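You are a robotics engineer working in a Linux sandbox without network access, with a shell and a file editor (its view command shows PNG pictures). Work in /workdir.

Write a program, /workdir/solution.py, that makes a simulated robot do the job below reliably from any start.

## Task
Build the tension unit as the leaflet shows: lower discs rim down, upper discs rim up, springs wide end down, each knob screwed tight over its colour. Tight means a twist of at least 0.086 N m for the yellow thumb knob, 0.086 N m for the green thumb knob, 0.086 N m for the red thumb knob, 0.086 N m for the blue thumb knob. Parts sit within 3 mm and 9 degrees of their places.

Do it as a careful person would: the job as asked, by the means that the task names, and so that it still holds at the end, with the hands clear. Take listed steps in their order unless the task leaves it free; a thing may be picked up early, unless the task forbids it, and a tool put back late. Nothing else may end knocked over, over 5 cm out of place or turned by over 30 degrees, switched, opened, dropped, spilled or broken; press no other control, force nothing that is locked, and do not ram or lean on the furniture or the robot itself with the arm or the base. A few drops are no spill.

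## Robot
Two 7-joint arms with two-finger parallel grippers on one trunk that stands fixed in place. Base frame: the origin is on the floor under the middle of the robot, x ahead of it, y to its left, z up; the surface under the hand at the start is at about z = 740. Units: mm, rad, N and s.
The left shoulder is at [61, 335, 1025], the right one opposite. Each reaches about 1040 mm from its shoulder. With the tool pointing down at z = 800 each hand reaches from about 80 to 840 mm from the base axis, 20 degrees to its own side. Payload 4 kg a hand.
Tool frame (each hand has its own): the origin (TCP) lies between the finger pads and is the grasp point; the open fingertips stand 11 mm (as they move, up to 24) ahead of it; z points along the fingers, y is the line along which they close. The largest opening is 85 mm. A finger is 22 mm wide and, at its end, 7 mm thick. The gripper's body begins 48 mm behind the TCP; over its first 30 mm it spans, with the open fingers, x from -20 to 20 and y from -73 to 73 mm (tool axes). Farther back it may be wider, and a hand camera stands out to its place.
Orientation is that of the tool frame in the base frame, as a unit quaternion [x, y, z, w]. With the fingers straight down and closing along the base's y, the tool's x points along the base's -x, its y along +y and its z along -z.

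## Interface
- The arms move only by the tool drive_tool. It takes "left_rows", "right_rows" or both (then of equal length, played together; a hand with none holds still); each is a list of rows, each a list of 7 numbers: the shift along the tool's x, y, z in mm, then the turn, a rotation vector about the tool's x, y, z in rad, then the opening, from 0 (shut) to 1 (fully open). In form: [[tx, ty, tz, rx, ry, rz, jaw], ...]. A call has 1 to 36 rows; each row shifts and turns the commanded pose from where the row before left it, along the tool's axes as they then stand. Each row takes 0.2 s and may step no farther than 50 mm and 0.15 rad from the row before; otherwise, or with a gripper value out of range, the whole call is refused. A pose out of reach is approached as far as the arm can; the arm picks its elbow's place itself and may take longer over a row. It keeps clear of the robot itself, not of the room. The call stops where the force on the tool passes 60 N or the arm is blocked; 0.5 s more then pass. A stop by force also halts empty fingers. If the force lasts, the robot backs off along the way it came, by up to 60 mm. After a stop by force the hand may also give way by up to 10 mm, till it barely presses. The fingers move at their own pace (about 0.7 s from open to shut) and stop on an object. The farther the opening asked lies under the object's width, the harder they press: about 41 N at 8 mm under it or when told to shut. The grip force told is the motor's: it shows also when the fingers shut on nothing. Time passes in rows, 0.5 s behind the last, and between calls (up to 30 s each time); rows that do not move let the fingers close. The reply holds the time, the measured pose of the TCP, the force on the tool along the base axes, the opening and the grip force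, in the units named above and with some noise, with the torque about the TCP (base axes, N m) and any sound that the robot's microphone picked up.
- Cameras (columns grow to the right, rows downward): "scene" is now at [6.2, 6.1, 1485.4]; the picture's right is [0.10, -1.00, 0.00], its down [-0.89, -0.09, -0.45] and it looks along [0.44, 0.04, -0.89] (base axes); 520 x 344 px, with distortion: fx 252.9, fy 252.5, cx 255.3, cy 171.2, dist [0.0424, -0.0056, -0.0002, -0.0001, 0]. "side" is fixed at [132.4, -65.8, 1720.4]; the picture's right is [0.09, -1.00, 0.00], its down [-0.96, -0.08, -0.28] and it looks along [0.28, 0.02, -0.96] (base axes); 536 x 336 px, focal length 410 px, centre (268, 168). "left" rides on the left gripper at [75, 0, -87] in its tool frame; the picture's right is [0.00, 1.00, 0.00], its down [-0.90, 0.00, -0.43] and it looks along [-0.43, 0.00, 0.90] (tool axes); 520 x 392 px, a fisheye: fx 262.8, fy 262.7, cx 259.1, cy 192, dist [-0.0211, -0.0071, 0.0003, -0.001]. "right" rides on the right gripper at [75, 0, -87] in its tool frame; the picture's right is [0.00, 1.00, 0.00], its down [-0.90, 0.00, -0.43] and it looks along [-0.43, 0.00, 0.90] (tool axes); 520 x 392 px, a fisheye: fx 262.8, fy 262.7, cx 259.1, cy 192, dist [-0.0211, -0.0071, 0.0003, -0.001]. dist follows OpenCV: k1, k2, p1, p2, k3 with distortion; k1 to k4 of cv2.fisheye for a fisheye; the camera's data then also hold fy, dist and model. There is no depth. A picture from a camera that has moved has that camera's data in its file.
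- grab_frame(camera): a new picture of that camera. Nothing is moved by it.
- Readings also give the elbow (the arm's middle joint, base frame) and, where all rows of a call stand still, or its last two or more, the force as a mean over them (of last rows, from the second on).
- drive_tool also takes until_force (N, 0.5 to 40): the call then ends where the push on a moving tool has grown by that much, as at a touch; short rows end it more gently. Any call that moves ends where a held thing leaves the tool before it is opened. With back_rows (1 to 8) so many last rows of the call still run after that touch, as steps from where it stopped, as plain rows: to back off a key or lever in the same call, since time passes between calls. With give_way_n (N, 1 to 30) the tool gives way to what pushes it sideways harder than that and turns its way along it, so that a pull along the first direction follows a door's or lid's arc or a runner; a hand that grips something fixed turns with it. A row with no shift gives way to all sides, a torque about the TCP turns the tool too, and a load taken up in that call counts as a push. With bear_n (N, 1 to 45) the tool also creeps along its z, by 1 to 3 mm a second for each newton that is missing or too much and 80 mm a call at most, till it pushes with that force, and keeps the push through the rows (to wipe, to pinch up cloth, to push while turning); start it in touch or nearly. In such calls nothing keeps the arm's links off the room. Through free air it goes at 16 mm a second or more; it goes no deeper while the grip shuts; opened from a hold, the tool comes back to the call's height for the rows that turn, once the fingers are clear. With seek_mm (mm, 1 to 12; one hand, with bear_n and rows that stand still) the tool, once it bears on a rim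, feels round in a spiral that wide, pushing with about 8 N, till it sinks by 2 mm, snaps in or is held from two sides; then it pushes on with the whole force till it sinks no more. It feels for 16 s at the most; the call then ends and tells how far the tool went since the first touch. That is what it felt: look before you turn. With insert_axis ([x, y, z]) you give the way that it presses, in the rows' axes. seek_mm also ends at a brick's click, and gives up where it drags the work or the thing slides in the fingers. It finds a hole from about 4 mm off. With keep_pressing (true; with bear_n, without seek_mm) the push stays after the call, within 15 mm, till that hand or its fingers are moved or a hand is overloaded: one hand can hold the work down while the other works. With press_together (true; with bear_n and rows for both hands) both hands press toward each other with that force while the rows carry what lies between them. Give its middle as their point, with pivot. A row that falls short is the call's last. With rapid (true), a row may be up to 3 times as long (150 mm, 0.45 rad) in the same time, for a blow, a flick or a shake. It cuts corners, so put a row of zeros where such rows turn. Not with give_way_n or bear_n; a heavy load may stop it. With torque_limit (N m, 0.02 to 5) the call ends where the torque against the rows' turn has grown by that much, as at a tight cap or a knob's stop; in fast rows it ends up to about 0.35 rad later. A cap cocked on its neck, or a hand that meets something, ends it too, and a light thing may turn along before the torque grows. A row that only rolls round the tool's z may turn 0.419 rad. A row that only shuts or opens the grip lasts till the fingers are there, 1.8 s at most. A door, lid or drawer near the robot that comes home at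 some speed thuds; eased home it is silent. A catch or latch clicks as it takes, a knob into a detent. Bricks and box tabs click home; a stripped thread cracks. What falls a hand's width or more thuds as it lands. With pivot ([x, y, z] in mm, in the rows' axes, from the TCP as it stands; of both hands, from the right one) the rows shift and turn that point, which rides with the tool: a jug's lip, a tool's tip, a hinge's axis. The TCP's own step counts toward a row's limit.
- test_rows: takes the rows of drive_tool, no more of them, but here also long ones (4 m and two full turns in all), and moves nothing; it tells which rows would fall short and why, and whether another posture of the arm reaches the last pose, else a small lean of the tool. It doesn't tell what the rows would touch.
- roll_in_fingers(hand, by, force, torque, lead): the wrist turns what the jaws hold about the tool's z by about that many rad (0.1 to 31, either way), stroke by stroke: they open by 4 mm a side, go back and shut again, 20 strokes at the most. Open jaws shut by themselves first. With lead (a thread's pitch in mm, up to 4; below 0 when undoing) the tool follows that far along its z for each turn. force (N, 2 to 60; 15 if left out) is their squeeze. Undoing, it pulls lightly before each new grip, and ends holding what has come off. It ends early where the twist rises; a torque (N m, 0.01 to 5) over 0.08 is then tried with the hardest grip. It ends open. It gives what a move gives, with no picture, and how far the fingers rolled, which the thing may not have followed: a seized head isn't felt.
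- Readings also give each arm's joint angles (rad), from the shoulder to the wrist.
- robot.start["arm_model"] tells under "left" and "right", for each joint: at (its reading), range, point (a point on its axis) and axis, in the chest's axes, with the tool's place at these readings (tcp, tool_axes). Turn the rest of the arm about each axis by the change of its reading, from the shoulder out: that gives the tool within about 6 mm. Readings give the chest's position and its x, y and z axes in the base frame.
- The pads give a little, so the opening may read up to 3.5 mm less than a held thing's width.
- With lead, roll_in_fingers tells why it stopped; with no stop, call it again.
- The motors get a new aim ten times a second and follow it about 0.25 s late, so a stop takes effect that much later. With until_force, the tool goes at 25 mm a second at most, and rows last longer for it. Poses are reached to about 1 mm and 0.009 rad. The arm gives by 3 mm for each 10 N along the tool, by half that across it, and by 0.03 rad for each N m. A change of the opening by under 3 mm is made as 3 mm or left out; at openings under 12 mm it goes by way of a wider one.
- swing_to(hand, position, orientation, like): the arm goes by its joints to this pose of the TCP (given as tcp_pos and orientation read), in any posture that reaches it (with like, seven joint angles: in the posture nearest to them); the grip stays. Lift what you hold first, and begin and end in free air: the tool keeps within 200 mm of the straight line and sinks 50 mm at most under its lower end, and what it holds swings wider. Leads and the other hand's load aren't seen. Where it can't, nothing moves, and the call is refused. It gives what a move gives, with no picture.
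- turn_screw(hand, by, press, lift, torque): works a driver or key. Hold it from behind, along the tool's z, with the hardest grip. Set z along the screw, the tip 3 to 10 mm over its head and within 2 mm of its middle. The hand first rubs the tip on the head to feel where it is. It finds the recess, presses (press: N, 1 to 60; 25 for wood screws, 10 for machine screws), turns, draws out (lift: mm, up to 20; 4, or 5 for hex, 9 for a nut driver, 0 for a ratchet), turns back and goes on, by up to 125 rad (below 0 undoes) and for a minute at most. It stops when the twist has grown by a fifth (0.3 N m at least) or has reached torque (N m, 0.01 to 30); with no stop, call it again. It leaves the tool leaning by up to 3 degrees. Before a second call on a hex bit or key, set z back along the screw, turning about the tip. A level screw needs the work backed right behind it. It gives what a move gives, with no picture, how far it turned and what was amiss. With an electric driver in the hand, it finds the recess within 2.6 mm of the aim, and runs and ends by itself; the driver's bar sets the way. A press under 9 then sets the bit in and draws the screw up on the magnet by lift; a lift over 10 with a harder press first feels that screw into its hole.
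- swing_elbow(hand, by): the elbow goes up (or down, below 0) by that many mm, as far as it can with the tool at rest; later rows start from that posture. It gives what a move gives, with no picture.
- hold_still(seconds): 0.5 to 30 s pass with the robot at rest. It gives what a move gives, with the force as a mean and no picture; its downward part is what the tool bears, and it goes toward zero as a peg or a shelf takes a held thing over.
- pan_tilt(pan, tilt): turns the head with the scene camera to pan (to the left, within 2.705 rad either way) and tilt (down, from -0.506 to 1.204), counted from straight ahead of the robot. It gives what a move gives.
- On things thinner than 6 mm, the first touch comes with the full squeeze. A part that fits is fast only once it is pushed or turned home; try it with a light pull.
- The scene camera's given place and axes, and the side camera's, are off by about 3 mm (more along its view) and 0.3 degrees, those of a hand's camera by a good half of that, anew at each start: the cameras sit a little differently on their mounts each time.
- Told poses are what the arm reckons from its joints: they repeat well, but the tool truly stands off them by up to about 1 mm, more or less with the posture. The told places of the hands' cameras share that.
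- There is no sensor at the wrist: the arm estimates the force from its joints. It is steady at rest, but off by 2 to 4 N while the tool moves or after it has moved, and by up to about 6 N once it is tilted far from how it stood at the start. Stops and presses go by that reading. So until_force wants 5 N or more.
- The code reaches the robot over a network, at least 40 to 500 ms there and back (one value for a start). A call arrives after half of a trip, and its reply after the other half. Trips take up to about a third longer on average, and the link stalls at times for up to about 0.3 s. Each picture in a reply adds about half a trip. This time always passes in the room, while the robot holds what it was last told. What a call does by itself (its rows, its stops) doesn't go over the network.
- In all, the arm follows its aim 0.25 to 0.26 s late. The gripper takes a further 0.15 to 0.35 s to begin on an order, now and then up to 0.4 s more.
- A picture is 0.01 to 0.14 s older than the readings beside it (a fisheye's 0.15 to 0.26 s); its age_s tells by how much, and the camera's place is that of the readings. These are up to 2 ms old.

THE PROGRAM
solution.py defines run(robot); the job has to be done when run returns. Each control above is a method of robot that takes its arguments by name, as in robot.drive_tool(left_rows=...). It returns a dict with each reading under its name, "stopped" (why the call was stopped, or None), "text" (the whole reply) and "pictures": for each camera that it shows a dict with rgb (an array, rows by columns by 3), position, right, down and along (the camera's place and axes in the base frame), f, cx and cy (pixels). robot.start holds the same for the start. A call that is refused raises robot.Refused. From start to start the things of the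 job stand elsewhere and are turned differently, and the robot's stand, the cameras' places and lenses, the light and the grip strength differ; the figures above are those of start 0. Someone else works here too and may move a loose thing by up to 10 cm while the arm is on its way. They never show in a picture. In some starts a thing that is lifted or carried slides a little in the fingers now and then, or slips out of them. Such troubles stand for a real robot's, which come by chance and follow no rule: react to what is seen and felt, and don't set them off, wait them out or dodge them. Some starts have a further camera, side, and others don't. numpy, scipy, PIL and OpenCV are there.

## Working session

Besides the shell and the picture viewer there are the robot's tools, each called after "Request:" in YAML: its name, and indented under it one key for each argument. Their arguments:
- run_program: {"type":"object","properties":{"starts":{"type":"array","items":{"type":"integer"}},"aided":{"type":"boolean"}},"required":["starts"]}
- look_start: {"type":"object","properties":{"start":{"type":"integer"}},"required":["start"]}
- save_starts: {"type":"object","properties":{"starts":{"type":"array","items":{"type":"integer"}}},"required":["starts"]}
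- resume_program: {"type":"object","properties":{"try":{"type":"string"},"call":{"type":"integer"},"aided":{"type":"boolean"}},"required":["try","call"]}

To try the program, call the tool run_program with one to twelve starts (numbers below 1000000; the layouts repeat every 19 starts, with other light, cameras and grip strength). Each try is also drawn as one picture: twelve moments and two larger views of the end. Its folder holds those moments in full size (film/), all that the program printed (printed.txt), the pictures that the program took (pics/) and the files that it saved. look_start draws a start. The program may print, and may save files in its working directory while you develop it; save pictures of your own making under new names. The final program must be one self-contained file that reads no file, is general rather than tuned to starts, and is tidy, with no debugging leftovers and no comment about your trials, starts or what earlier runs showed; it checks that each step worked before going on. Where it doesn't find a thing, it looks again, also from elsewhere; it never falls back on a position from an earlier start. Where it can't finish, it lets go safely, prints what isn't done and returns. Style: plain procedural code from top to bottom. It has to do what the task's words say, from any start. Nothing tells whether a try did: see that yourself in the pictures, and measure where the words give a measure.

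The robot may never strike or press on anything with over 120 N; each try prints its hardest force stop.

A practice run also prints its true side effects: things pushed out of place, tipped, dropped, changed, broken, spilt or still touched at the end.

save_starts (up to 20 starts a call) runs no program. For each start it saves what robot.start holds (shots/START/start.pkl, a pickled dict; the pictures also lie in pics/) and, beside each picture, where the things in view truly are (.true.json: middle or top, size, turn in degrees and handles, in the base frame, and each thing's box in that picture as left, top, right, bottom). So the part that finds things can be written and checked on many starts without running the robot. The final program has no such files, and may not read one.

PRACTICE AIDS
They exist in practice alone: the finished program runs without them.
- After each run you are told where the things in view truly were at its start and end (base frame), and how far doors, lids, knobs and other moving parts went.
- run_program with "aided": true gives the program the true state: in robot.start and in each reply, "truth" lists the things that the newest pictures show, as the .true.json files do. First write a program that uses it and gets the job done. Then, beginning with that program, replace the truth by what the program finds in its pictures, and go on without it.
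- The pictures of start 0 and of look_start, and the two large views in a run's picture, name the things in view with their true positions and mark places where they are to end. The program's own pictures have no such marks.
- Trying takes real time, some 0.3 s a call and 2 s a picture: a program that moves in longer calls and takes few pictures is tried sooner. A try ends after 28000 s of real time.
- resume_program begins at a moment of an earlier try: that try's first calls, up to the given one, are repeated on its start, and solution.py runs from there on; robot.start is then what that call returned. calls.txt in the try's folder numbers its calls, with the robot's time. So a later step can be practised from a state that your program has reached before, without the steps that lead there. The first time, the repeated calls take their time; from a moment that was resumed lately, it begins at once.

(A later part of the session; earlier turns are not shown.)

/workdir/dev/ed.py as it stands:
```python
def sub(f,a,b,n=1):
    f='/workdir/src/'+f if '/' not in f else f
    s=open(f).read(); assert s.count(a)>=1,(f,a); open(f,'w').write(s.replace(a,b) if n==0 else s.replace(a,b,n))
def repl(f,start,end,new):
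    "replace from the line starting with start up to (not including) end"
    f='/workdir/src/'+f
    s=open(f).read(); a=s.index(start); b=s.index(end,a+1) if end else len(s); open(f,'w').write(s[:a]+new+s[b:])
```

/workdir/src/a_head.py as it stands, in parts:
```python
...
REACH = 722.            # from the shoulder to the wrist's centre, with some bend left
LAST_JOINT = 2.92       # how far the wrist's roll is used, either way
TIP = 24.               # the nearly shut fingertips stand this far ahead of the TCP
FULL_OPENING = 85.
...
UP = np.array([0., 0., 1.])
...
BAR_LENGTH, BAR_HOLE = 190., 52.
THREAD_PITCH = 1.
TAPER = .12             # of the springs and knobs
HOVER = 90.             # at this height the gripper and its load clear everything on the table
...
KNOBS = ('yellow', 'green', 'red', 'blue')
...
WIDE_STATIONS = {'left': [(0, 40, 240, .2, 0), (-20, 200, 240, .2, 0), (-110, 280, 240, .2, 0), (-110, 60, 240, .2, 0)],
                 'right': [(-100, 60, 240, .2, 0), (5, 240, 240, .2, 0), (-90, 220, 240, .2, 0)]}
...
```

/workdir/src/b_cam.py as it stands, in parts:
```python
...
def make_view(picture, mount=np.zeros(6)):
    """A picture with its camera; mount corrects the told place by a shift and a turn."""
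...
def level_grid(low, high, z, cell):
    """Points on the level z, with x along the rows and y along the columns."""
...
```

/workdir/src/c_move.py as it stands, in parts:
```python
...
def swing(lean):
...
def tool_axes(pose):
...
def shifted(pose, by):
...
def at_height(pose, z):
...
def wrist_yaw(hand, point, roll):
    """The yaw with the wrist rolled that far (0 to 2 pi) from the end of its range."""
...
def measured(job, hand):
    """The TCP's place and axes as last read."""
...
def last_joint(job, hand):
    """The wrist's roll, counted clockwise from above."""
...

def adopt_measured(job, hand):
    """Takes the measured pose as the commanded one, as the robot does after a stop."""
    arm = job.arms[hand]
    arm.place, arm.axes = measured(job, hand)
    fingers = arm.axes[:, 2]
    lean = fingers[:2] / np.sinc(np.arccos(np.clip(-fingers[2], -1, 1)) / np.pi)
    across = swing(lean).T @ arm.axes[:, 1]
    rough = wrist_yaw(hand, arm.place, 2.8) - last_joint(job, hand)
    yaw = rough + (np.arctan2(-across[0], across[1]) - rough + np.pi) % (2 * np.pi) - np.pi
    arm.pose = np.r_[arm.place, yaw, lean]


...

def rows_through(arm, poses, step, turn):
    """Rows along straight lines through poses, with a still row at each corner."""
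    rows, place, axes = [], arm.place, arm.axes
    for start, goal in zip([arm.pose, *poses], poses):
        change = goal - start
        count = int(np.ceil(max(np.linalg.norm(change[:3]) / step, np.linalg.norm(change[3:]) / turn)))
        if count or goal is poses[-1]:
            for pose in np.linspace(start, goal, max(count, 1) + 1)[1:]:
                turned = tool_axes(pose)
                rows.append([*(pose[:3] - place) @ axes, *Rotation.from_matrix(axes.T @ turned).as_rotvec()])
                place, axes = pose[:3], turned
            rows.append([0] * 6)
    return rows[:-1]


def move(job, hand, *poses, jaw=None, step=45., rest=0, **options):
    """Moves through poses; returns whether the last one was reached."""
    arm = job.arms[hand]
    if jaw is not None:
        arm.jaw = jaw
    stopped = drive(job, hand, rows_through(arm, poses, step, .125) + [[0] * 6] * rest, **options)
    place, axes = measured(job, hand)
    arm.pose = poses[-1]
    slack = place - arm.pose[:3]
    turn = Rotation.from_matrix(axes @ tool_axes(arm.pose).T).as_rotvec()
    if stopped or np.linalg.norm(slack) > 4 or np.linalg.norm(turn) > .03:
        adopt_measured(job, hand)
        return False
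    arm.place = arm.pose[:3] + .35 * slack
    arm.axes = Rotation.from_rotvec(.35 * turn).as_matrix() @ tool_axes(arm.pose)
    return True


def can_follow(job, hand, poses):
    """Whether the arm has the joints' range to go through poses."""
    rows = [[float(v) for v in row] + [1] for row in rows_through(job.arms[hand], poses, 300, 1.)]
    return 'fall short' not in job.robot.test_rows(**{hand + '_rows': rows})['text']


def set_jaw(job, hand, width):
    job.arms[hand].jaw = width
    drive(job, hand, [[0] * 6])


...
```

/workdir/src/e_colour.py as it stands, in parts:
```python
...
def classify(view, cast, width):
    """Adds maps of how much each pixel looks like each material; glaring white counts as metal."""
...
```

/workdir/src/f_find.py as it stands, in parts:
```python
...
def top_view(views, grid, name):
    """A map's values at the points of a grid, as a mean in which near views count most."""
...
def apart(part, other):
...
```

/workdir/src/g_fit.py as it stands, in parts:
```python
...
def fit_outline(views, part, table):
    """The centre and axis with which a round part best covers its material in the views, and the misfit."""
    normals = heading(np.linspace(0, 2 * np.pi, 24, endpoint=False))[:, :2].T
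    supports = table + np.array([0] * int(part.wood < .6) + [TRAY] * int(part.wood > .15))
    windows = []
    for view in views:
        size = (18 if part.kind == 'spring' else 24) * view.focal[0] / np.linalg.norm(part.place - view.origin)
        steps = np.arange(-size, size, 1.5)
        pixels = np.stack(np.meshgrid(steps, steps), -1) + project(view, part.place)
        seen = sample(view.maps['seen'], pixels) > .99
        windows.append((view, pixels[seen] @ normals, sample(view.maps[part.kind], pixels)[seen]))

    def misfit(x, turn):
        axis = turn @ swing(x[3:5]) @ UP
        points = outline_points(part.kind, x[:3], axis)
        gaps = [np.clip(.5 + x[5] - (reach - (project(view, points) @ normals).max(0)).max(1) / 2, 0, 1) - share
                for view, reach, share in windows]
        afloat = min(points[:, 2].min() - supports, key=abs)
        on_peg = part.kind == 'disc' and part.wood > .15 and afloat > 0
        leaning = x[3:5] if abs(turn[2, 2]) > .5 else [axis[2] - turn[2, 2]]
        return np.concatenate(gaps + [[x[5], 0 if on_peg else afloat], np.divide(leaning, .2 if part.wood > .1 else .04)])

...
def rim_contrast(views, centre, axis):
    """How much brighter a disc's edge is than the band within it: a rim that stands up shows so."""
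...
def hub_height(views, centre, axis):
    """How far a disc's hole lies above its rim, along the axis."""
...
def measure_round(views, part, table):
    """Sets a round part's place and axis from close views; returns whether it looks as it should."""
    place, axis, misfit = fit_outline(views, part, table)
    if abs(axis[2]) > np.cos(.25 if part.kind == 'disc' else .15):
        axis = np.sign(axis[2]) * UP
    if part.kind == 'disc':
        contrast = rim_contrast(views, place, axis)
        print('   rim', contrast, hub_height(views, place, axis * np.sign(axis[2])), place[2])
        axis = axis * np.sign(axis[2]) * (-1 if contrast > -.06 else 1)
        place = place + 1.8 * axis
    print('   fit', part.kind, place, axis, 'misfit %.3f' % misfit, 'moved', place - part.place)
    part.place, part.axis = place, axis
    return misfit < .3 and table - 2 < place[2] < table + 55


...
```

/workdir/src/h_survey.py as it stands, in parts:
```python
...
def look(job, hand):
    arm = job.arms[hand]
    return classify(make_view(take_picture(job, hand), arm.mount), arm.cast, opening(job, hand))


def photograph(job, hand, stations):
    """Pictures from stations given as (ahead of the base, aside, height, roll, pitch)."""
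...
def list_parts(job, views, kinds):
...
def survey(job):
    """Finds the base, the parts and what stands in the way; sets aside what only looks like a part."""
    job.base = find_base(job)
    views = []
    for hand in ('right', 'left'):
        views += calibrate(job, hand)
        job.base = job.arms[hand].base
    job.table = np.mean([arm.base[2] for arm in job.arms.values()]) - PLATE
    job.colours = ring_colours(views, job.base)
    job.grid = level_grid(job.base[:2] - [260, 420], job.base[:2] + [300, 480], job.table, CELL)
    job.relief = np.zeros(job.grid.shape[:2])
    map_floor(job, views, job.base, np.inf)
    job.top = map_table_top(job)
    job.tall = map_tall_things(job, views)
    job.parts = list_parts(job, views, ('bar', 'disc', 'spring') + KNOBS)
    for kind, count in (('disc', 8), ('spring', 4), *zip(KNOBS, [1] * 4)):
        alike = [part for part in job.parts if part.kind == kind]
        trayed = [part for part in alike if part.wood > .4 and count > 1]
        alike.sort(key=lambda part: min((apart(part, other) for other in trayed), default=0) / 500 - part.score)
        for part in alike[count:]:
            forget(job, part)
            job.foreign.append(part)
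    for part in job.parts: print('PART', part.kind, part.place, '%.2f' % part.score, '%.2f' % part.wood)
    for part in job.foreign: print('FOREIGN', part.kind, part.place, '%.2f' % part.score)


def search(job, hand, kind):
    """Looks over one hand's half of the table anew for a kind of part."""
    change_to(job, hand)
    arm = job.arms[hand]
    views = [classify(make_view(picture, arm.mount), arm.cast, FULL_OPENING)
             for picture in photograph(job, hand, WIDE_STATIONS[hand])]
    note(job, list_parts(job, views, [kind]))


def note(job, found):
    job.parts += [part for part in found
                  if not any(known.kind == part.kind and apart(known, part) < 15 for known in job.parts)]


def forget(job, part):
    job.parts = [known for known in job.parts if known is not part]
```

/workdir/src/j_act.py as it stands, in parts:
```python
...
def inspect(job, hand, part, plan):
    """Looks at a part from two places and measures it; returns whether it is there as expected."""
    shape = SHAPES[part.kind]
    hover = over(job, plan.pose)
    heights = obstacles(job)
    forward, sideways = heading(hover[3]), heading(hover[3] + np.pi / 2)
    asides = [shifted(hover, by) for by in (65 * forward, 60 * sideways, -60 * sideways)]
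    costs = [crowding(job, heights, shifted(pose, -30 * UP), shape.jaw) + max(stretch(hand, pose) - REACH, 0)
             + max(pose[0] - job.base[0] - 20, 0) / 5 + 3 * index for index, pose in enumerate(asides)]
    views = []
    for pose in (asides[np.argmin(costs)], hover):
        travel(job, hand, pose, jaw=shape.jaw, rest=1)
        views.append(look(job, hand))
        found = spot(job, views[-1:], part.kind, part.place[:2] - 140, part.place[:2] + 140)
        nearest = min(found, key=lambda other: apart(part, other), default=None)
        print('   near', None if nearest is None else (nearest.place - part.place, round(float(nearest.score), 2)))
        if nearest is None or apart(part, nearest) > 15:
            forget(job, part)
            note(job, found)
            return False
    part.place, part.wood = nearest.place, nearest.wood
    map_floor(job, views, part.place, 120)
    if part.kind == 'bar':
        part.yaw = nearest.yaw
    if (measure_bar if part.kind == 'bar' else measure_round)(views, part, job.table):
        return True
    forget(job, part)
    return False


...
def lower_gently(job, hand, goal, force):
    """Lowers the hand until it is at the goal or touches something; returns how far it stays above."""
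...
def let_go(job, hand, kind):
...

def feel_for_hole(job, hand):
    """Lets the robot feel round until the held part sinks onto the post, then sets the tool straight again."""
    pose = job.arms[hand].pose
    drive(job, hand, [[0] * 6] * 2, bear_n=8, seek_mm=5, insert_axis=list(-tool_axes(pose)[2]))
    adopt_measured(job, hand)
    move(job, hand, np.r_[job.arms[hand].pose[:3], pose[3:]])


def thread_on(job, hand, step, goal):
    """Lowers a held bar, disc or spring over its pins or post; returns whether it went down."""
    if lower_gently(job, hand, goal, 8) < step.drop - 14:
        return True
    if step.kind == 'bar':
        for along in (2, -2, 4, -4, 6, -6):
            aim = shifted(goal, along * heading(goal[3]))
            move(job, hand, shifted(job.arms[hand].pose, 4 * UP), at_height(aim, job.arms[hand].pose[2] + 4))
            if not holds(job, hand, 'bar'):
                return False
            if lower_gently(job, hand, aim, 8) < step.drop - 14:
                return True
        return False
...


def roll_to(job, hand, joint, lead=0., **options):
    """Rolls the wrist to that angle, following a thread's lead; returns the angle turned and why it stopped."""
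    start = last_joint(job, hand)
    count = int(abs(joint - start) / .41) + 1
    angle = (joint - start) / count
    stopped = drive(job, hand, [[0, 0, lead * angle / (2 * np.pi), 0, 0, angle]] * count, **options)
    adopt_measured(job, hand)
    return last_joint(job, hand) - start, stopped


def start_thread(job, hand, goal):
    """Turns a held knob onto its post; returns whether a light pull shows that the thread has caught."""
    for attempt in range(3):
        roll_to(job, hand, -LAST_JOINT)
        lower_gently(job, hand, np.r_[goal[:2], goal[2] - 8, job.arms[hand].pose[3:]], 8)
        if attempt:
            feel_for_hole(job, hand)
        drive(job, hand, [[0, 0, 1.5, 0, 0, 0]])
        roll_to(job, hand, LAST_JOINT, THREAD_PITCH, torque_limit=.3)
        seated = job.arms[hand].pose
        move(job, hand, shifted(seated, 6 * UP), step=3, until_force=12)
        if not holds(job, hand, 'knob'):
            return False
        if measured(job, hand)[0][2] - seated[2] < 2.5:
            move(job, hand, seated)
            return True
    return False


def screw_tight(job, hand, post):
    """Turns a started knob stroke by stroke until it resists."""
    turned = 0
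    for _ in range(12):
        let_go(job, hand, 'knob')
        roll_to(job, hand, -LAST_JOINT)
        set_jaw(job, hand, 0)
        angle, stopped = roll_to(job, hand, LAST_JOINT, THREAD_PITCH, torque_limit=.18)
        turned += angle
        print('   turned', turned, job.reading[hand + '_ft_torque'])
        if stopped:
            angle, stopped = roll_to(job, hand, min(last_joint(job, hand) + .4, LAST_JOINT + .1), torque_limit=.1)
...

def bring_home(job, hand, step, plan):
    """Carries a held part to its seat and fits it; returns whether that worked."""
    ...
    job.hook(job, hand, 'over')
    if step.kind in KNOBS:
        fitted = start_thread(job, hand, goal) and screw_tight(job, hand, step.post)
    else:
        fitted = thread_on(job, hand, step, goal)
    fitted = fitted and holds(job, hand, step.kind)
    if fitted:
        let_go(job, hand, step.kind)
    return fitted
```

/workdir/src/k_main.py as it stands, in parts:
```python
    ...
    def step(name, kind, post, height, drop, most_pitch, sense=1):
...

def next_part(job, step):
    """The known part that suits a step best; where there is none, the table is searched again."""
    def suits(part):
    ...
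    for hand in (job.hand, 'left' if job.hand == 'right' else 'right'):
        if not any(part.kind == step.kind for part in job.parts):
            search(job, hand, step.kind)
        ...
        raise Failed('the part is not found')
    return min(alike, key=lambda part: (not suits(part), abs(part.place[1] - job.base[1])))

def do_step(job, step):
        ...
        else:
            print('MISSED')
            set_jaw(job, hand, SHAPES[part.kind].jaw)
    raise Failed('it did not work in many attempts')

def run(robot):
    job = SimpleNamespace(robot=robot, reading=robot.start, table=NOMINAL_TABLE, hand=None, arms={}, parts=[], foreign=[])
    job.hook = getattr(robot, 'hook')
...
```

```bash
cd /workdir/dev && python - <<'EOF'
from ed import *
sub('g_fit.py',"np.divide(leaning, .2 if part.wood > .1 else .04)])","np.divide(leaning, .2 if may_lean else .04)])")
sub('g_fit.py',"    windows = []\n","    may_lean = part.wood > .1 and (part.kind != 'disc' or part.wood < .45)\n    windows = []\n")
repl('g_fit.py',"        contrast = rim_contrast","        place = place + 1.8","""        contrast, hub = rim_contrast(views, place, axis), hub_height(views, place, axis)
        print('   rim', contrast, hub, place[2])
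        axis = axis * (1 if hub - 14 * contrast > 1 else -1)
""")
repl('c_move.py','def adopt_measured','def rows_through','''def assume_commanded(job, hand, place, axes):
    """Notes the pose from which a hand's next rows start."""
    arm = job.arms[hand]
    arm.place, arm.axes = place, axes
    fingers = axes[:, 2]
    lean = fingers[:2] / np.sinc(np.arccos(np.clip(-fingers[2], -1, 1)) / np.pi)
    across = swing(lean).T @ axes[:, 1]
    rough = wrist_yaw(hand, place, 2.8) - last_joint(job, hand)
    yaw = rough + (np.arctan2(-across[0], across[1]) - rough + np.pi) % (2 * np.pi) - np.pi
    arm.pose = np.r_[place, yaw, lean]


def drive(job, hand, rows, **options):
    """Plays rows of six numbers with the present jaw; returns why they stopped, if they did."""
    arm = job.arms[hand]
    place, axes = arm.place, arm.axes
    rows = [[float(v) for v in row] + [arm.jaw / FULL_OPENING] for row in rows]
    for first in range(0, len(rows), 36):
        job.reading = job.robot.drive_tool(**{hand + '_rows': rows[first:first + 36]}, **options)
        if job.reading['stopped'] or 'bear_n' in options:
            assume_commanded(job, hand, *measured(job, hand))
            return job.reading['stopped']
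    for row in rows:
        place, axes = place + axes @ row[:3], axes @ Rotation.from_rotvec(row[3:6]).as_matrix()
    assume_commanded(job, hand, place, axes)
    return None


''')
repl('c_move.py',"    stopped = drive(job, hand, rows_through","def can_follow",'''    if drive(job, hand, rows_through(arm, poses, step, .125) + [[0] * 6] * rest, **options):
        return False
    place, axes = measured(job, hand)
    slack, turn = place - arm.place, Rotation.from_matrix(axes @ arm.axes.T).as_rotvec()
    reached = np.linalg.norm(slack) < 4 and np.linalg.norm(turn) < .04
    if np.linalg.norm(job.reading[hand + '_wrist_force']) < 7:
        trust = .35 if reached else 1.
        assume_commanded(job, hand, arm.place + trust * slack, Rotation.from_rotvec(trust * turn).as_matrix() @ arm.axes)
    if reached:
        arm.pose = poses[-1]
    return reached


''')
sub('c_move.py','''    job.arms[hand].jaw = width
    drive(job, hand, [[0] * 6])
''','''    arm = job.arms[hand]
    arm.jaw, pose = width, arm.pose
    drive(job, hand, [[0] * 6])
    arm.pose = pose
''')
sub('k_main.py','adopt_measured(job, hand)','assume_commanded(job, hand, *measured(job, hand))')
repl('j_act.py','def feel_for_hole','def thread_on','''def feel_for_hole(job, hand):
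    """Lets the robot feel round until the held part sinks onto the post, then sets the tool straight again."""
    pose = job.arms[hand].pose
    drive(job, hand, [[0] * 6] * 2, bear_n=8, seek_mm=5, insert_axis=[float(v) for v in -tool_axes(pose)[2]])
    move(job, hand, np.r_[job.arms[hand].pose[:3], pose[3:]])


''')
repl('j_act.py','def roll_to','def bring_home','''def roll_to(job, hand, joint, lead=0., **options):
    """Rolls the wrist to that angle, following a thread's lead."""
    count = int(abs(joint - last_joint(job, hand)) / .41) + 1
    angle = (joint - last_joint(job, hand)) / count
    drive(job, hand, [[0, 0, lead * angle / (2 * np.pi), 0, 0, angle]] * count, **options)


def start_thread(job, hand, goal):
    """Turns a held knob onto its post; returns whether a light pull shows that the thread has caught."""
    arm = job.arms[hand]
    for attempt in range(3):
        move(job, hand, np.r_[goal[:2], goal[2] + 5, arm.pose[3], goal[4:]])
        roll_to(job, hand, -2.4)
        lower_gently(job, hand, shifted(arm.pose, -13 * UP), 8)
        if attempt or arm.pose[2] > goal[2] + 2:
            feel_for_hole(job, hand)
        drive(job, hand, [[0, 0, 1.5, 0, 0, 0]])
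        roll_to(job, hand, 2.4, THREAD_PITCH, torque_limit=.4)
        seated, level = arm.pose, measured(job, hand)[0][2]
        drive(job, hand, [[*(2 * UP @ arm.axes), 0, 0, 0]] * 3)
        if not holds(job, hand, 'knob'):
            return False
        if measured(job, hand)[0][2] - level < 2:
            move(job, hand, at_height(seated, level))
            return True
    return False


def screw_tight(job, hand, goal):
    """Turns a started knob until the twist has twice risen to the tight one; returns whether it did."""
    level, turns, stops = measured(job, hand)[0][2], 0, 0
    let_go(job, hand, 'knob')
    while turns < 2 * THREAD_TURNS and stops < 2:
        roll_to(job, hand, 0)
        move(job, hand, np.r_[goal[:2], level - THREAD_PITCH * min(turns, THREAD_TURNS), job.arms[hand].pose[3], goal[4:]])
        job.reading = job.robot.roll_in_fingers(hand=hand, by=4 * np.pi, lead=THREAD_PITCH, torque=TWIST)
        assume_commanded(job, hand, *measured(job, hand))
        rolled = float(job.reading['fingers rolled'])
        turns += rolled / (2 * np.pi)
        stops = 0 if not job.reading['stopped'] else stops + 1 if rolled < 1 else 1
        print('   turns', turns, stops)
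    return stops == 2


''')
repl('j_act.py',"    if step.kind in KNOBS:\n        fitted",None,'''    if step.kind in KNOBS:
        return start_thread(job, hand, goal) and screw_tight(job, hand, goal)
    if not thread_on(job, hand, step, goal) or not holds(job, hand, step.kind):
        return False
    let_go(job, hand, step.kind)
    return True
''')
sub('a_head.py','THREAD_PITCH = 1.\n','THREAD_PITCH, THREAD_TURNS = 1., 6.\nTWIST = .14             # N m, with a margin over what counts as tight\n')
sub('a_head.py',"LAST_JOINT = 2.92       # how far the wrist's roll is used, either way\n","")
# candidates
repl('j_act.py',"        if nearest is None or apart(part, nearest) > 15:","    part.place, part.wood = nearest",'''        if nearest is None or apart(part, nearest) > 15:
            forget(job, part)
            note(job, views[-1], part.kind, found)
            return False
''')
sub('j_act.py','''    forget(job, part)
    return False


def holds''','''    job.doubts.append(part.place)
    return False


def holds''')
repl('h_survey.py',"    views = [classify(make_view(picture, arm.mount), arm.cast, FULL_OPENING)","def forget",'''    views = [classify(make_view(picture, arm.mount), arm.cast, FULL_OPENING)
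             for picture in photograph(job, hand, WIDE_STATIONS[hand])]
    note(job, views[0], kind, list_parts(job, views, [kind]))


def note(job, view, kind, found):
    """Adds the parts found and, where some are new, drops known ones that the view shows to be gone."""
    known = [part for part in job.parts if part.kind == kind]
    job.parts += [part for part in found if all(apart(part, other) > 15 for other in known)]
    for part in known:
        bare = top_view([view], part.place + level_grid((-6, -6), (7, 7), 0, 3), 'floor').mean() > .9
        if bare and all(apart(part, other) > 15 for other in found):
            forget(job, part)


''')
sub('h_survey.py','Adds the parts found and, where some are new, drops known ones that the view shows to be gone.','Adds the parts found, and drops known ones where the view shows bare floor.')
sub('k_main.py',"key=lambda part: (not suits(part), abs(part.place[1] - job.base[1])))","key=lambda part: (doubts(job, part), not suits(part), abs(part.place[1] - job.base[1])))")
sub('k_main.py',"        if not any(part.kind == step.kind for part in job.parts):","        if not any(part.kind == step.kind and doubts(job, part) != 2 for part in job.parts):")
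sub('k_main.py',"def next_part","""def doubts(job, part):
    \"\"\"How often a part at this place could not be measured or taken.\"\"\"
    return sum(np.linalg.norm(place[:2] - part.place[:2]) < 12 for place in job.doubts)


def next_part""")
sub('k_main.py',"            print('MISSED')\n","            print('MISSED')\n            job.doubts.append(part.place)\n")
sub('k_main.py',"parts=[], foreign=[])","parts=[], foreign=[], doubts=[])")
EOF
cd .. && grep -n "adopt_measured\|LAST_JOINT" src/*.py; grep -h "roll" runs/006_start0/printed.txt | head -2 | cut -c1-300; ./mk.sh
```

```text
roll right [517.   15.9 828.6] dcmd [ 0.3 -0.3 -1.3] [   -6.29     9.41 -3139.57] t 174.8 F [-0.7, -1.8, 0.8] T [0.17, -0.24, 0.0] op 35.9 0.2 None ['fingers rolled: 6.283', 'strokes: 3']
roll right [517.4  15.8 828.3] dcmd [ 0.7 -0.4 -1.6] [   -9.47    21.97 -3141.5 ] t 207.0 F [-1.7, 0.7, -0.5] T [-0.24, -0.35, 0.04] op 35.5 0.2 None ['fingers rolled: 6.283', 'strokes: 4']
1154 solution.py
```

Request:
run_program:
  starts: [1,2,3,5,6,8,9,10,11,12,13,15]

```text
start 1: the program ran to its end; ended at 542 s after 282 calls; force stops 2, the hardest at 67 N; side effects: none; picture: runs/016_start1/film.png
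truly, at the start (base frame, mm): eyelet bar middle [405.0, 143.0, 750.0], turned 116.0 degrees; tension disc middle [396.0, 307.0, 758.0], turned 87.0 degrees; tension disc middle [399.0, 357.0, 761.0], turned 87.0 degrees; tension spring middle [406.0, -114.0, 757.0], turned -91.0 degrees; tension disc middle [448.0, 304.0, 758.0], turned 87.0 degrees; tension disc middle [451.0, 354.0, 761.0], turned 87.0 degrees; tension spring middle [458.0, -115.0, 757.0], turned -91.0 degrees; tension disc middle [500.0, 301.0, 758.0], turned 87.0 degrees; tension disc middle [503.0, 351.0, 761.0], turned 87.0 degrees; tension spring middle [509.0, -116.0, 757.0], turned -91.0 degrees; tension disc middle [552.0, 298.0, 758.0], turned 87.0 degrees; tension disc middle [555.0, 347.0, 761.0], turned 87.0 degrees; tension spring middle [561.0, -118.0, 757.0], turned -91.0 degrees; yellow thumb knob middle [508.0, -166.0, 757.0], turned -91.0 degrees; green thumb knob middle [352.0, -3.0, 749.0], turned -86.0 degrees; red thumb knob middle [634.0, -160.0, 749.0], turned -130.0 degrees
truly, at the end (base frame, mm): eyelet bar middle [546.0, 90.0, 778.0], turned 90.0 degrees; tension disc middle [517.0, 12.0, 775.0], turned 84.0 degrees; tension disc middle [517.0, 64.0, 780.0], turned 0.0 degrees; tension spring middle [406.0, -114.0, 757.0], turned -91.0 degrees; tension disc middle [518.0, 64.0, 775.0], turned -1.0 degrees; tension disc middle [517.0, 117.0, 780.0], turned -4.0 degrees; tension spring middle [458.0, -115.0, 757.0], turned -91.0 degrees; tension disc middle [517.0, 116.0, 775.0], turned 79.0 degrees; tension disc middle [517.0, 168.0, 780.0], turned -9.0 degrees; tension spring middle [509.0, -116.0, 757.0], turned -91.0 degrees; tension disc middle [517.0,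 168.0, 775.0], turned 89.0 degrees; tension disc middle [555.0, 346.0, 761.0], turned 86.0 degrees; tension spring middle [561.0, -118.0, 757.0], turned -91.0 degrees; yellow thumb knob middle [508.0, -166.0, 757.0], turned -91.0 degrees; green thumb knob middle [352.0, -3.0, 749.0], turned -86.0 degrees; red thumb knob middle [634.0, -160.0, 749.0], turned -130.0 degrees
est at 67 N']
   #281 pic right t=None
   near None
Not done: it did not work in many attempts
   #282 t=542.1 drive r n=16  [288.8, -590.0, 1009.4] yaw -1.449 z(0.003 0.000) op 36.0 g 0.1 F [-1.7, 0.2, -0.5] Tz -0.08 q7 2.471 ['stops so far: 2, the hardest at 67 N']
cpu 39.3
....................................................................................................
....................................................................................................
....................................................................................................
....................................................................................................
....................................................................................................
....................................................................................................
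....................................................................................................
....................................................................................................
....................................................................................................
....................................................................................................
....................................................................................................
....................................................................................................
....................................................................................................
....................................................................................................
....................................................................................................
....................................................................................................
....................................................................................................
....................................................................................................
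....................................................................................................
....................................................................................................
....................................................................................................
....................................................................................................

start 2: the program ran to its end; ended at 1181 s after 300 calls; force stops 0; side effects: none; picture: runs/016_start2/film.png
truly, at the start (base frame, mm): eyelet bar middle [334.0, 74.0, 750.0], turned 95.0 degrees; tension disc middle [365.0, 249.0, 758.0], turned 102.0 degrees; tension disc middle [355.0, 298.0, 761.0], turned 102.0 degrees; tension spring middle [336.0, -149.0, 757.0], turned -89.0 degrees; tension disc middle [416.0, 259.0, 758.0], turned 102.0 degrees; tension disc middle [406.0, 308.0, 761.0], turned 102.0 degrees; tension spring middle [388.0, -148.0, 757.0], turned -89.0 degrees; tension disc middle [467.0, 270.0, 758.0], turned 102.0 degrees; tension disc middle [457.0, 319.0, 761.0], turned 102.0 degrees; tension spring middle [440.0, -147.0, 757.0], turned -89.0 degrees; tension disc middle [518.0, 280.0, 758.0], turned 102.0 degrees; tension disc middle [508.0, 329.0, 761.0], turned 102.0 degrees; tension spring middle [492.0, -146.0, 757.0], turned -89.0 degrees; yellow thumb knob middle [449.0, -189.0, 757.0], turned -130.0 degrees; green thumb knob middle [300.0, -67.0, 749.0], turned 98.0 degrees; red thumb knob middle [534.0, -54.0, 749.0], turned -70.0 degrees
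truly, at the end (base frame, mm): eyelet bar middle [496.0, 40.0, 778.0], turned 90.0 degrees; tension disc middle [467.0, 118.0, 775.0], turned -9.0 degrees; tension disc middle [467.0, 118.0, 780.0], turned -9.0 degrees; tension disc middle [467.0, 66.0, 775.0], turned 104.0 degrees; tension disc middle [466.0, 66.0, 780.0], turned -2.0 degrees; tension spring middle [467.0, -39.0, 788.0], turned 157.0 degrees; tension disc middle [467.0, 14.0, 775.0], turned -9.0 degrees; tension disc middle [467.0, 14.0, 780.0], turned -8.0 degrees; tension spring middle [467.0, 66.0, 788.0], turned -69.0 degrees; tension disc middle [467.0, -38.0, 775.0], turned 104.0 degrees; tension disc middle [468.0, -38.0, 780.0], turned 82.0 degrees; tension spring middle [467.0, 117.0, 788.0], turned -101.0 degrees; yellow thumb knob middle [467.0, 118.0, 806.0], turned 7.0 degrees; green thumb knob middle [467.0, 66.0, 806.0], turned 30.0 degrees; red thumb knob middle [467.0, 14.0, 806.0], turned 173.0 degrees; blue thumb knob middle [467.0, -38.0, 806.0], turned -169.0 degrees
rs rolled: 0.017', 'strokes: 2', 'stopped: the twist at the wrist rose to the torque asked for']
   turns 5.341399045107099 2
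ALL DONE
   #300 t=1180.9 drive l n=19  [287.8, 589.6, 1009.6] yaw 1.446 z(-0.001 -0.001) op 33.3 g 0.2 F [0.3, -0.9, 0.1] Tz -0.01 q7 2.878 
cpu 33.2
....................................................................................................
....................................................................................................
....................................................................................................
....................................................................................................
....................................................................................................
....................................................................................................
....................................................................................................
....................................................................................................
....................................................................................................
....................................................................................................
....................................................................................................
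....................................................................................................
....................................................................................................
....................................................................................................
....................................................................................................
....................................................................................................
....................................................................................................
....................................................................................................
....................................................................................................
....................................................................................................
....................................................................................................
....................................................................................................

start 3: the program ran to its end; ended at 1243 s after 354 calls; force stops 0; side effects: none; picture: runs/016_start3/film.png
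truly, at the start (base frame, mm): eyelet bar middle [463.0, 543.0, 750.0], turned 177.0 degrees; tension disc middle [462.0, 404.0, 758.0], turned 95.0 degrees; tension disc middle [457.0, 454.0, 761.0], turned 95.0 degrees; tension spring middle [453.0, 43.0, 757.0], turned -91.0 degrees; tension disc middle [513.0, 409.0, 758.0], turned 95.0 degrees; tension disc middle [509.0, 458.0, 761.0], turned 95.0 degrees; tension spring middle [505.0, 43.0, 757.0], turned -91.0 degrees; tension disc middle [565.0, 413.0, 758.0], turned 95.0 degrees; tension disc middle [561.0, 463.0, 761.0], turned 95.0 degrees; tension spring middle [557.0, 42.0, 757.0], turned -91.0 degrees; tension disc middle [617.0, 418.0, 758.0], turned 95.0 degrees; tension disc middle [613.0, 468.0, 761.0], turned 95.0 degrees; tension spring middle [609.0, 42.0, 757.0], turned -91.0 degrees; yellow thumb knob middle [556.0, -8.0, 757.0], turned -91.0 degrees; green thumb knob middle [423.0, 131.0, 749.0], turned -167.0 degrees; red thumb knob middle [683.0, -13.0, 749.0], turned 131.0 degrees
truly, at the end (base frame, mm): eyelet bar middle [595.0, 240.0, 778.0], turned 90.0 degrees; tension disc middle [567.0, 319.0, 775.0], turned 82.0 degrees; tension disc middle [567.0, 319.0, 780.0], turned 5.0 degrees; tension spring middle [566.0, 319.0, 788.0], turned -67.0 degrees; tension disc middle [567.0, 267.0, 775.0], turned -1.0 degrees; tension disc middle [567.0, 214.0, 780.0], turned -7.0 degrees; tension spring middle [567.0, 266.0, 788.0], turned -173.0 degrees; tension disc middle [567.0, 163.0, 775.0], turned 82.0 degrees; tension disc middle [566.0, 266.0, 780.0], turned -1.0 degrees; tension spring middle [567.0, 215.0, 788.0], turned 176.0 degrees; tension disc middle [567.0, 214.0, 775.0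], turned 65.0 degrees; tension disc middle [567.0, 162.0, 780.0], turned -4.0 degrees; tension spring middle [567.0, 162.0, 788.0], turned -87.0 degrees; yellow thumb knob middle [567.0, 318.0, 806.0], turned -160.0 degrees; green thumb knob middle [567.0, 266.0, 806.0], turned 100.0 degrees; red thumb knob middle [567.0, 214.0, 806.0], turned -9.0 degrees
s rolled: 0.035', 'strokes: 2', 'stopped: the twist at the wrist rose to the torque asked for']
   turns 5.3721159491238355 2
ALL DONE
   #354 t=1243.3 drive l n=16  [287.3, 588.9, 1010.2] yaw 1.446 z(0.004 -0.002) op 32.9 g 0.1 F [-0.2, -0.1, -1.3] Tz 0.04 q7 2.766 
cpu 40.7
....................................................................................................
....................................................................................................
....................................................................................................
....................................................................................................
....................................................................................................
....................................................................................................
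....................................................................................................
....................................................................................................
....................................................................................................
....................................................................................................
....................................................................................................
....................................................................................................
....................................................................................................
....................................................................................................
....................................................................................................
....................................................................................................
....................................................................................................
....................................................................................................
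....................................................................................................
....................................................................................................
....................................................................................................
....................................................................................................

start 5: the program ran to its end; ended at 1212 s after 309 calls; force stops 0; side effects: none; picture: runs/016_start5/film.png
truly, at the start (base frame, mm): eyelet bar middle [296.0, 278.0, 750.0], turned -89.0 degrees; tension disc middle [349.0, 270.0, 758.0], turned 90.0 degrees; tension disc middle [349.0, 320.0, 761.0], turned 90.0 degrees; tension spring middle [344.0, -111.0, 757.0], turned -90.0 degrees; tension disc middle [401.0, 270.0, 758.0], turned 90.0 degrees; tension disc middle [401.0, 320.0, 761.0], turned 90.0 degrees; tension spring middle [396.0, -111.0, 757.0], turned -90.0 degrees; tension disc middle [453.0, 270.0, 758.0], turned 90.0 degrees; tension disc middle [453.0, 320.0, 761.0], turned 90.0 degrees; tension spring middle [448.0, -111.0, 757.0], turned -90.0 degrees; tension disc middle [505.0, 270.0, 758.0], turned 90.0 degrees; tension disc middle [505.0, 320.0, 761.0], turned 90.0 degrees; tension spring middle [500.0, -112.0, 757.0], turned -90.0 degrees; yellow thumb knob middle [447.0, -161.0, 757.0], turned -90.0 degrees; green thumb knob middle [277.0, -119.0, 749.0], turned -109.0 degrees; red thumb knob middle [613.0, -155.0, 749.0], turned 172.0 degrees
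truly, at the end (base frame, mm): eyelet bar middle [495.0, 90.0, 778.0], turned -90.0 degrees; tension disc middle [467.0, 168.0, 775.0], turned -7.0 degrees; tension disc middle [467.0, 168.0, 780.0], turned -1.0 degrees; tension spring middle [466.0, 116.0, 788.0], turned -178.0 degrees; tension disc middle [467.0, 116.0, 775.0], turned 95.0 degrees; tension disc middle [467.0, 116.0, 780.0], turned 1.0 degrees; tension spring middle [466.0, 65.0, 788.0], turned 157.0 degrees; tension disc middle [467.0, 64.0, 775.0], turned -10.0 degrees; tension disc middle [467.0, 65.0, 780.0], turned -6.0 degrees; tension spring middle [467.0, 12.0, 788.0], turned -79.0 degrees; tension disc middle [467.0, 13.0, 775.0], turned 83.0 degrees; tension disc middle [467.0, 13.0, 780.0], turned -10.0 degrees; tension spring middle [467.0, 168.0, 788.0], turned -103.0 degrees; yellow thumb knob middle [467.0, 168.0, 806.0], turned 11.0 degrees; green thumb knob middle [467.0, 116.0, 806.0], turned -114.0 degrees; red thumb knob middle [467.0, 64.0, 806.0], turned 100.0 degrees
rs rolled: 0.0', 'strokes: 2', 'stopped: the twist at the wrist rose to the torque asked for']
   turns 5.222032837788179 2
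ALL DONE
   #309 t=1211.5 drive r n=19  [291.5, -590.1, 1010.6] yaw -1.439 z(-0.001 -0.002) op 32.9 g 0.1 F [0.1, 0.6, -1.2] Tz -0.13 q7 1.527 
cpu 33.8
....................................................................................................
....................................................................................................
....................................................................................................
....................................................................................................
....................................................................................................
....................................................................................................
....................................................................................................
....................................................................................................
....................................................................................................
....................................................................................................
....................................................................................................
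....................................................................................................
....................................................................................................
....................................................................................................
....................................................................................................
....................................................................................................
....................................................................................................
....................................................................................................
....................................................................................................
....................................................................................................
....................................................................................................
....................................................................................................

start 6: the program ran to its end; ended at 1184 s after 311 calls; force stops 0; side effects: none; picture: runs/016_start6/film.png
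truly, at the start (base frame, mm): eyelet bar middle [342.0, 168.0, 750.0], turned -107.0 degrees; tension disc middle [314.0, 388.0, 758.0], turned 105.0 degrees; tension disc middle [302.0, 436.0, 761.0], turned 105.0 degrees; tension spring middle [329.0, -5.0, 757.0], turned -89.0 degrees; tension disc middle [364.0, 401.0, 758.0], turned 105.0 degrees; tension disc middle [352.0, 450.0, 761.0], turned 105.0 degrees; tension spring middle [381.0, -4.0, 757.0], turned -89.0 degrees; tension disc middle [415.0, 414.0, 758.0], turned 105.0 degrees; tension disc middle [402.0, 463.0, 761.0], turned 105.0 degrees; tension spring middle [433.0, -3.0, 757.0], turned -89.0 degrees; tension disc middle [465.0, 427.0, 758.0], turned 105.0 degrees; tension disc middle [453.0, 476.0, 761.0], turned 105.0 degrees; tension spring middle [485.0, -2.0, 757.0], turned -89.0 degrees; yellow thumb knob middle [416.0, 119.0, 749.0], turned -108.0 degrees; green thumb knob middle [274.0, 258.0, 749.0], turned -20.0 degrees; red thumb knob middle [676.0, 2.0, 749.0], turned -81.0 degrees
truly, at the end (base frame, mm): eyelet bar middle [496.0, 190.0, 778.0], turned -90.0 degrees; tension disc middle [467.0, 268.0, 775.0], turned -2.0 degrees; tension disc middle [467.0, 268.0, 780.0], turned -3.0 degrees; tension spring middle [467.0, 111.0, 788.0], turned 164.0 degrees; tension disc middle [467.0, 216.0, 775.0], turned 75.0 degrees; tension disc middle [467.0, 217.0, 780.0], turned -10.0 degrees; tension spring middle [466.0, 216.0, 788.0], turned 179.0 degrees; tension disc middle [467.0, 164.0, 775.0], turned -1.0 degrees; tension disc middle [467.0, 164.0, 780.0], turned -1.0 degrees; tension spring middle [466.0, 164.0, 788.0], turned -78.0 degrees; tension disc middle [467.0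, 112.0, 775.0], turned 85.0 degrees; tension disc middle [467.0, 112.0, 780.0], turned 37.0 degrees; tension spring middle [467.0, 268.0, 788.0], turned -87.0 degrees; yellow thumb knob middle [467.0, 268.0, 806.0], turned 127.0 degrees; green thumb knob middle [467.0, 216.0, 806.0], turned -90.0 degrees; red thumb knob middle [467.0, 164.0, 806.0], turned 65.0 degrees
ingers rolled: 0.0', 'strokes: 2', 'stopped: the twist at the wrist rose to the torque asked for']
   turns 5.508193425467406 2
ALL DONE
   #311 t=1183.7 drive l n=16  [289.2, 589.6, 1010.8] yaw 1.442 z(0.003 0.003) op 32.7 g 0.1 F [-1.1, -0.1, -1.4] Tz 0.0 q7 2.512 
cpu 35.4
....................................................................................................
....................................................................................................
....................................................................................................
....................................................................................................
....................................................................................................
....................................................................................................
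....................................................................................................
....................................................................................................
....................................................................................................
....................................................................................................
....................................................................................................
....................................................................................................
....................................................................................................
....................................................................................................
....................................................................................................
....................................................................................................
....................................................................................................
....................................................................................................
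....................................................................................................
....................................................................................................
....................................................................................................
....................................................................................................

start 8: the program ran to its end; ended at 1287 s after 338 calls; force stops 0; side effects: none; picture: runs/016_start8/film.png
truly, at the start (base frame, mm): eyelet bar middle [571.0, 65.0, 750.0], turned -78.0 degrees; tension disc middle [562.0, 327.0, 758.0], turned 69.0 degrees; tension disc middle [580.0, 374.0, 761.0], turned 69.0 degrees; tension spring middle [606.0, -99.0, 757.0], turned -93.0 degrees; tension disc middle [610.0, 309.0, 758.0], turned 69.0 degrees; tension disc middle [628.0, 355.0, 761.0], turned 69.0 degrees; tension spring middle [658.0, -102.0, 757.0], turned -93.0 degrees; tension disc middle [659.0, 290.0, 758.0], turned 69.0 degrees; tension disc middle [677.0, 337.0, 761.0], turned 69.0 degrees; tension spring middle [710.0, -105.0, 757.0], turned -93.0 degrees; tension disc middle [707.0, 272.0, 758.0], turned 69.0 degrees; tension disc middle [725.0, 318.0, 761.0], turned 69.0 degrees; tension spring middle [762.0, -107.0, 757.0], turned -93.0 degrees; yellow thumb knob middle [637.0, 63.0, 749.0], turned -19.0 degrees; green thumb knob middle [545.0, -137.0, 749.0], turned 127.0 degrees; red thumb knob middle [786.0, -48.0, 749.0], turned -131.0 degrees
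truly, at the end (base frame, mm): eyelet bar middle [745.0, 91.0, 778.0], turned -90.0 degrees; tension disc middle [717.0, 12.0, 775.0], turned -91.0 degrees; tension disc middle [717.0, 12.0, 780.0], turned -20.0 degrees; tension spring middle [717.0, 168.0, 788.0], turned -75.0 degrees; tension disc middle [716.0, 64.0, 775.0], turned 20.0 degrees; tension disc middle [717.0, 64.0, 780.0], turned 0.0 degrees; tension spring middle [716.0, 116.0, 788.0], turned -72.0 degrees; tension disc middle [717.0, 116.0, 775.0], turned 67.0 degrees; tension disc middle [717.0, 116.0, 780.0], turned -5.0 degrees; tension spring middle [716.0, 64.0, 788.0], turned -89.0 degrees; tension disc middle [717.0, 168.0, 775.0], turned 64.0 degrees; tension disc middle [717.0, 168.0, 780.0], turned -6.0 degrees; tension spring middle [716.0, 12.0, 788.0], turned -56.0 degrees; yellow thumb knob middle [717.0, 168.0, 806.0], turned -92.0 degrees; green thumb knob middle [717.0, 116.0, 806.0], turned 75.0 degrees; red thumb knob middle [717.0, 64.0, 806.0], turned 140.0 degrees
 rolled: 0.035', 'strokes: 2', 'stopped: the twist at the wrist rose to the torque asked for']
   turns 5.202615934730967 2
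ALL DONE
   #338 t=1287.4 drive r n=21  [292.9, -592.6, 1010.6] yaw -1.439 z(-0.003 -0.000) op 33.2 g 0.1 F [1.4, -1.0, -0.8] Tz -0.1 q7 2.407 
cpu 33.3
....................................................................................................
....................................................................................................
....................................................................................................
....................................................................................................
....................................................................................................
....................................................................................................
....................................................................................................
....................................................................................................
....................................................................................................
....................................................................................................
....................................................................................................
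....................................................................................................
....................................................................................................
....................................................................................................
....................................................................................................
....................................................................................................
....................................................................................................
....................................................................................................
....................................................................................................
....................................................................................................
....................................................................................................
....................................................................................................

start 9: the program ran to its end; ended at 1176 s after 296 calls; force stops 0; side effects: none; picture: runs/016_start9/film.png
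truly, at the start (base frame, mm): eyelet bar middle [538.0, 216.0, 750.0], turned -92.0 degrees; tension disc middle [334.0, 416.0, 758.0], turned 80.0 degrees; tension disc middle [342.0, 465.0, 761.0], turned 80.0 degrees; tension spring middle [325.0, -8.0, 757.0], turned -91.0 degrees; tension disc middle [385.0, 406.0, 758.0], turned 80.0 degrees; tension disc middle [394.0, 456.0, 761.0], turned 80.0 degrees; tension spring middle [377.0, -9.0, 757.0], turned -91.0 degrees; tension disc middle [436.0, 397.0, 758.0], turned 80.0 degrees; tension disc middle [445.0, 447.0, 761.0], turned 80.0 degrees; tension spring middle [429.0, -9.0, 757.0], turned -91.0 degrees; tension disc middle [487.0, 388.0, 758.0], turned 80.0 degrees; tension disc middle [496.0, 438.0, 761.0], turned 80.0 degrees; tension spring middle [481.0, -10.0, 757.0], turned -91.0 degrees; yellow thumb knob middle [428.0, -59.0, 757.0], turned -91.0 degrees; green thumb knob middle [323.0, 90.0, 749.0], turned 53.0 degrees; red thumb knob middle [600.0, -68.0, 749.0], turned -6.0 degrees
truly, at the end (base frame, mm): eyelet bar middle [496.0, 190.0, 778.0], turned -90.0 degrees; tension disc middle [467.0, 112.0, 775.0], turned -7.0 degrees; tension disc middle [467.0, 112.0, 780.0], turned -1.0 degrees; tension spring middle [466.0, 269.0, 788.0], turned 178.0 degrees; tension disc middle [467.0, 164.0, 775.0], turned -7.0 degrees; tension disc middle [467.0, 164.0, 780.0], turned -9.0 degrees; tension spring middle [467.0, 217.0, 788.0], turned -65.0 degrees; tension disc middle [467.0, 217.0, 775.0], turned 64.0 degrees; tension disc middle [467.0, 217.0, 780.0], turned -3.0 degrees; tension spring middle [468.0, 112.0, 788.0], turned -85.0 degrees; tension disc middle [467.0, 269.0, 775.0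], turned 65.0 degrees; tension disc middle [467.0, 269.0, 780.0], turned -7.0 degrees; tension spring middle [468.0, 164.0, 788.0], turned -101.0 degrees; yellow thumb knob middle [467.0, 268.0, 806.0], turned -173.0 degrees; green thumb knob middle [467.0, 216.0, 806.0], turned -14.0 degrees; red thumb knob middle [467.0, 164.0, 806.0], turned -142.0 degrees
ers rolled: 0.017', 'strokes: 2', 'stopped: the twist at the wrist rose to the torque asked for']
   turns 5.369251160148181 2
ALL DONE
   #296 t=1176.2 drive l n=16  [289.9, 590.0, 1009.9] yaw 1.445 z(-0.002 -0.001) op 32.9 g 0.1 F [1.5, -1.1, 0.6] Tz 0.01 q7 2.686 
cpu 31.5
....................................................................................................
....................................................................................................
....................................................................................................
....................................................................................................
....................................................................................................
....................................................................................................
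....................................................................................................
....................................................................................................
....................................................................................................
....................................................................................................
....................................................................................................
....................................................................................................
....................................................................................................
....................................................................................................
....................................................................................................
....................................................................................................
....................................................................................................
....................................................................................................
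....................................................................................................
....................................................................................................
....................................................................................................
....................................................................................................

start 10: the program ran to its end; ended at 1202 s after 307 calls; force stops 0; side effects: none; picture: runs/016_start10/film.png
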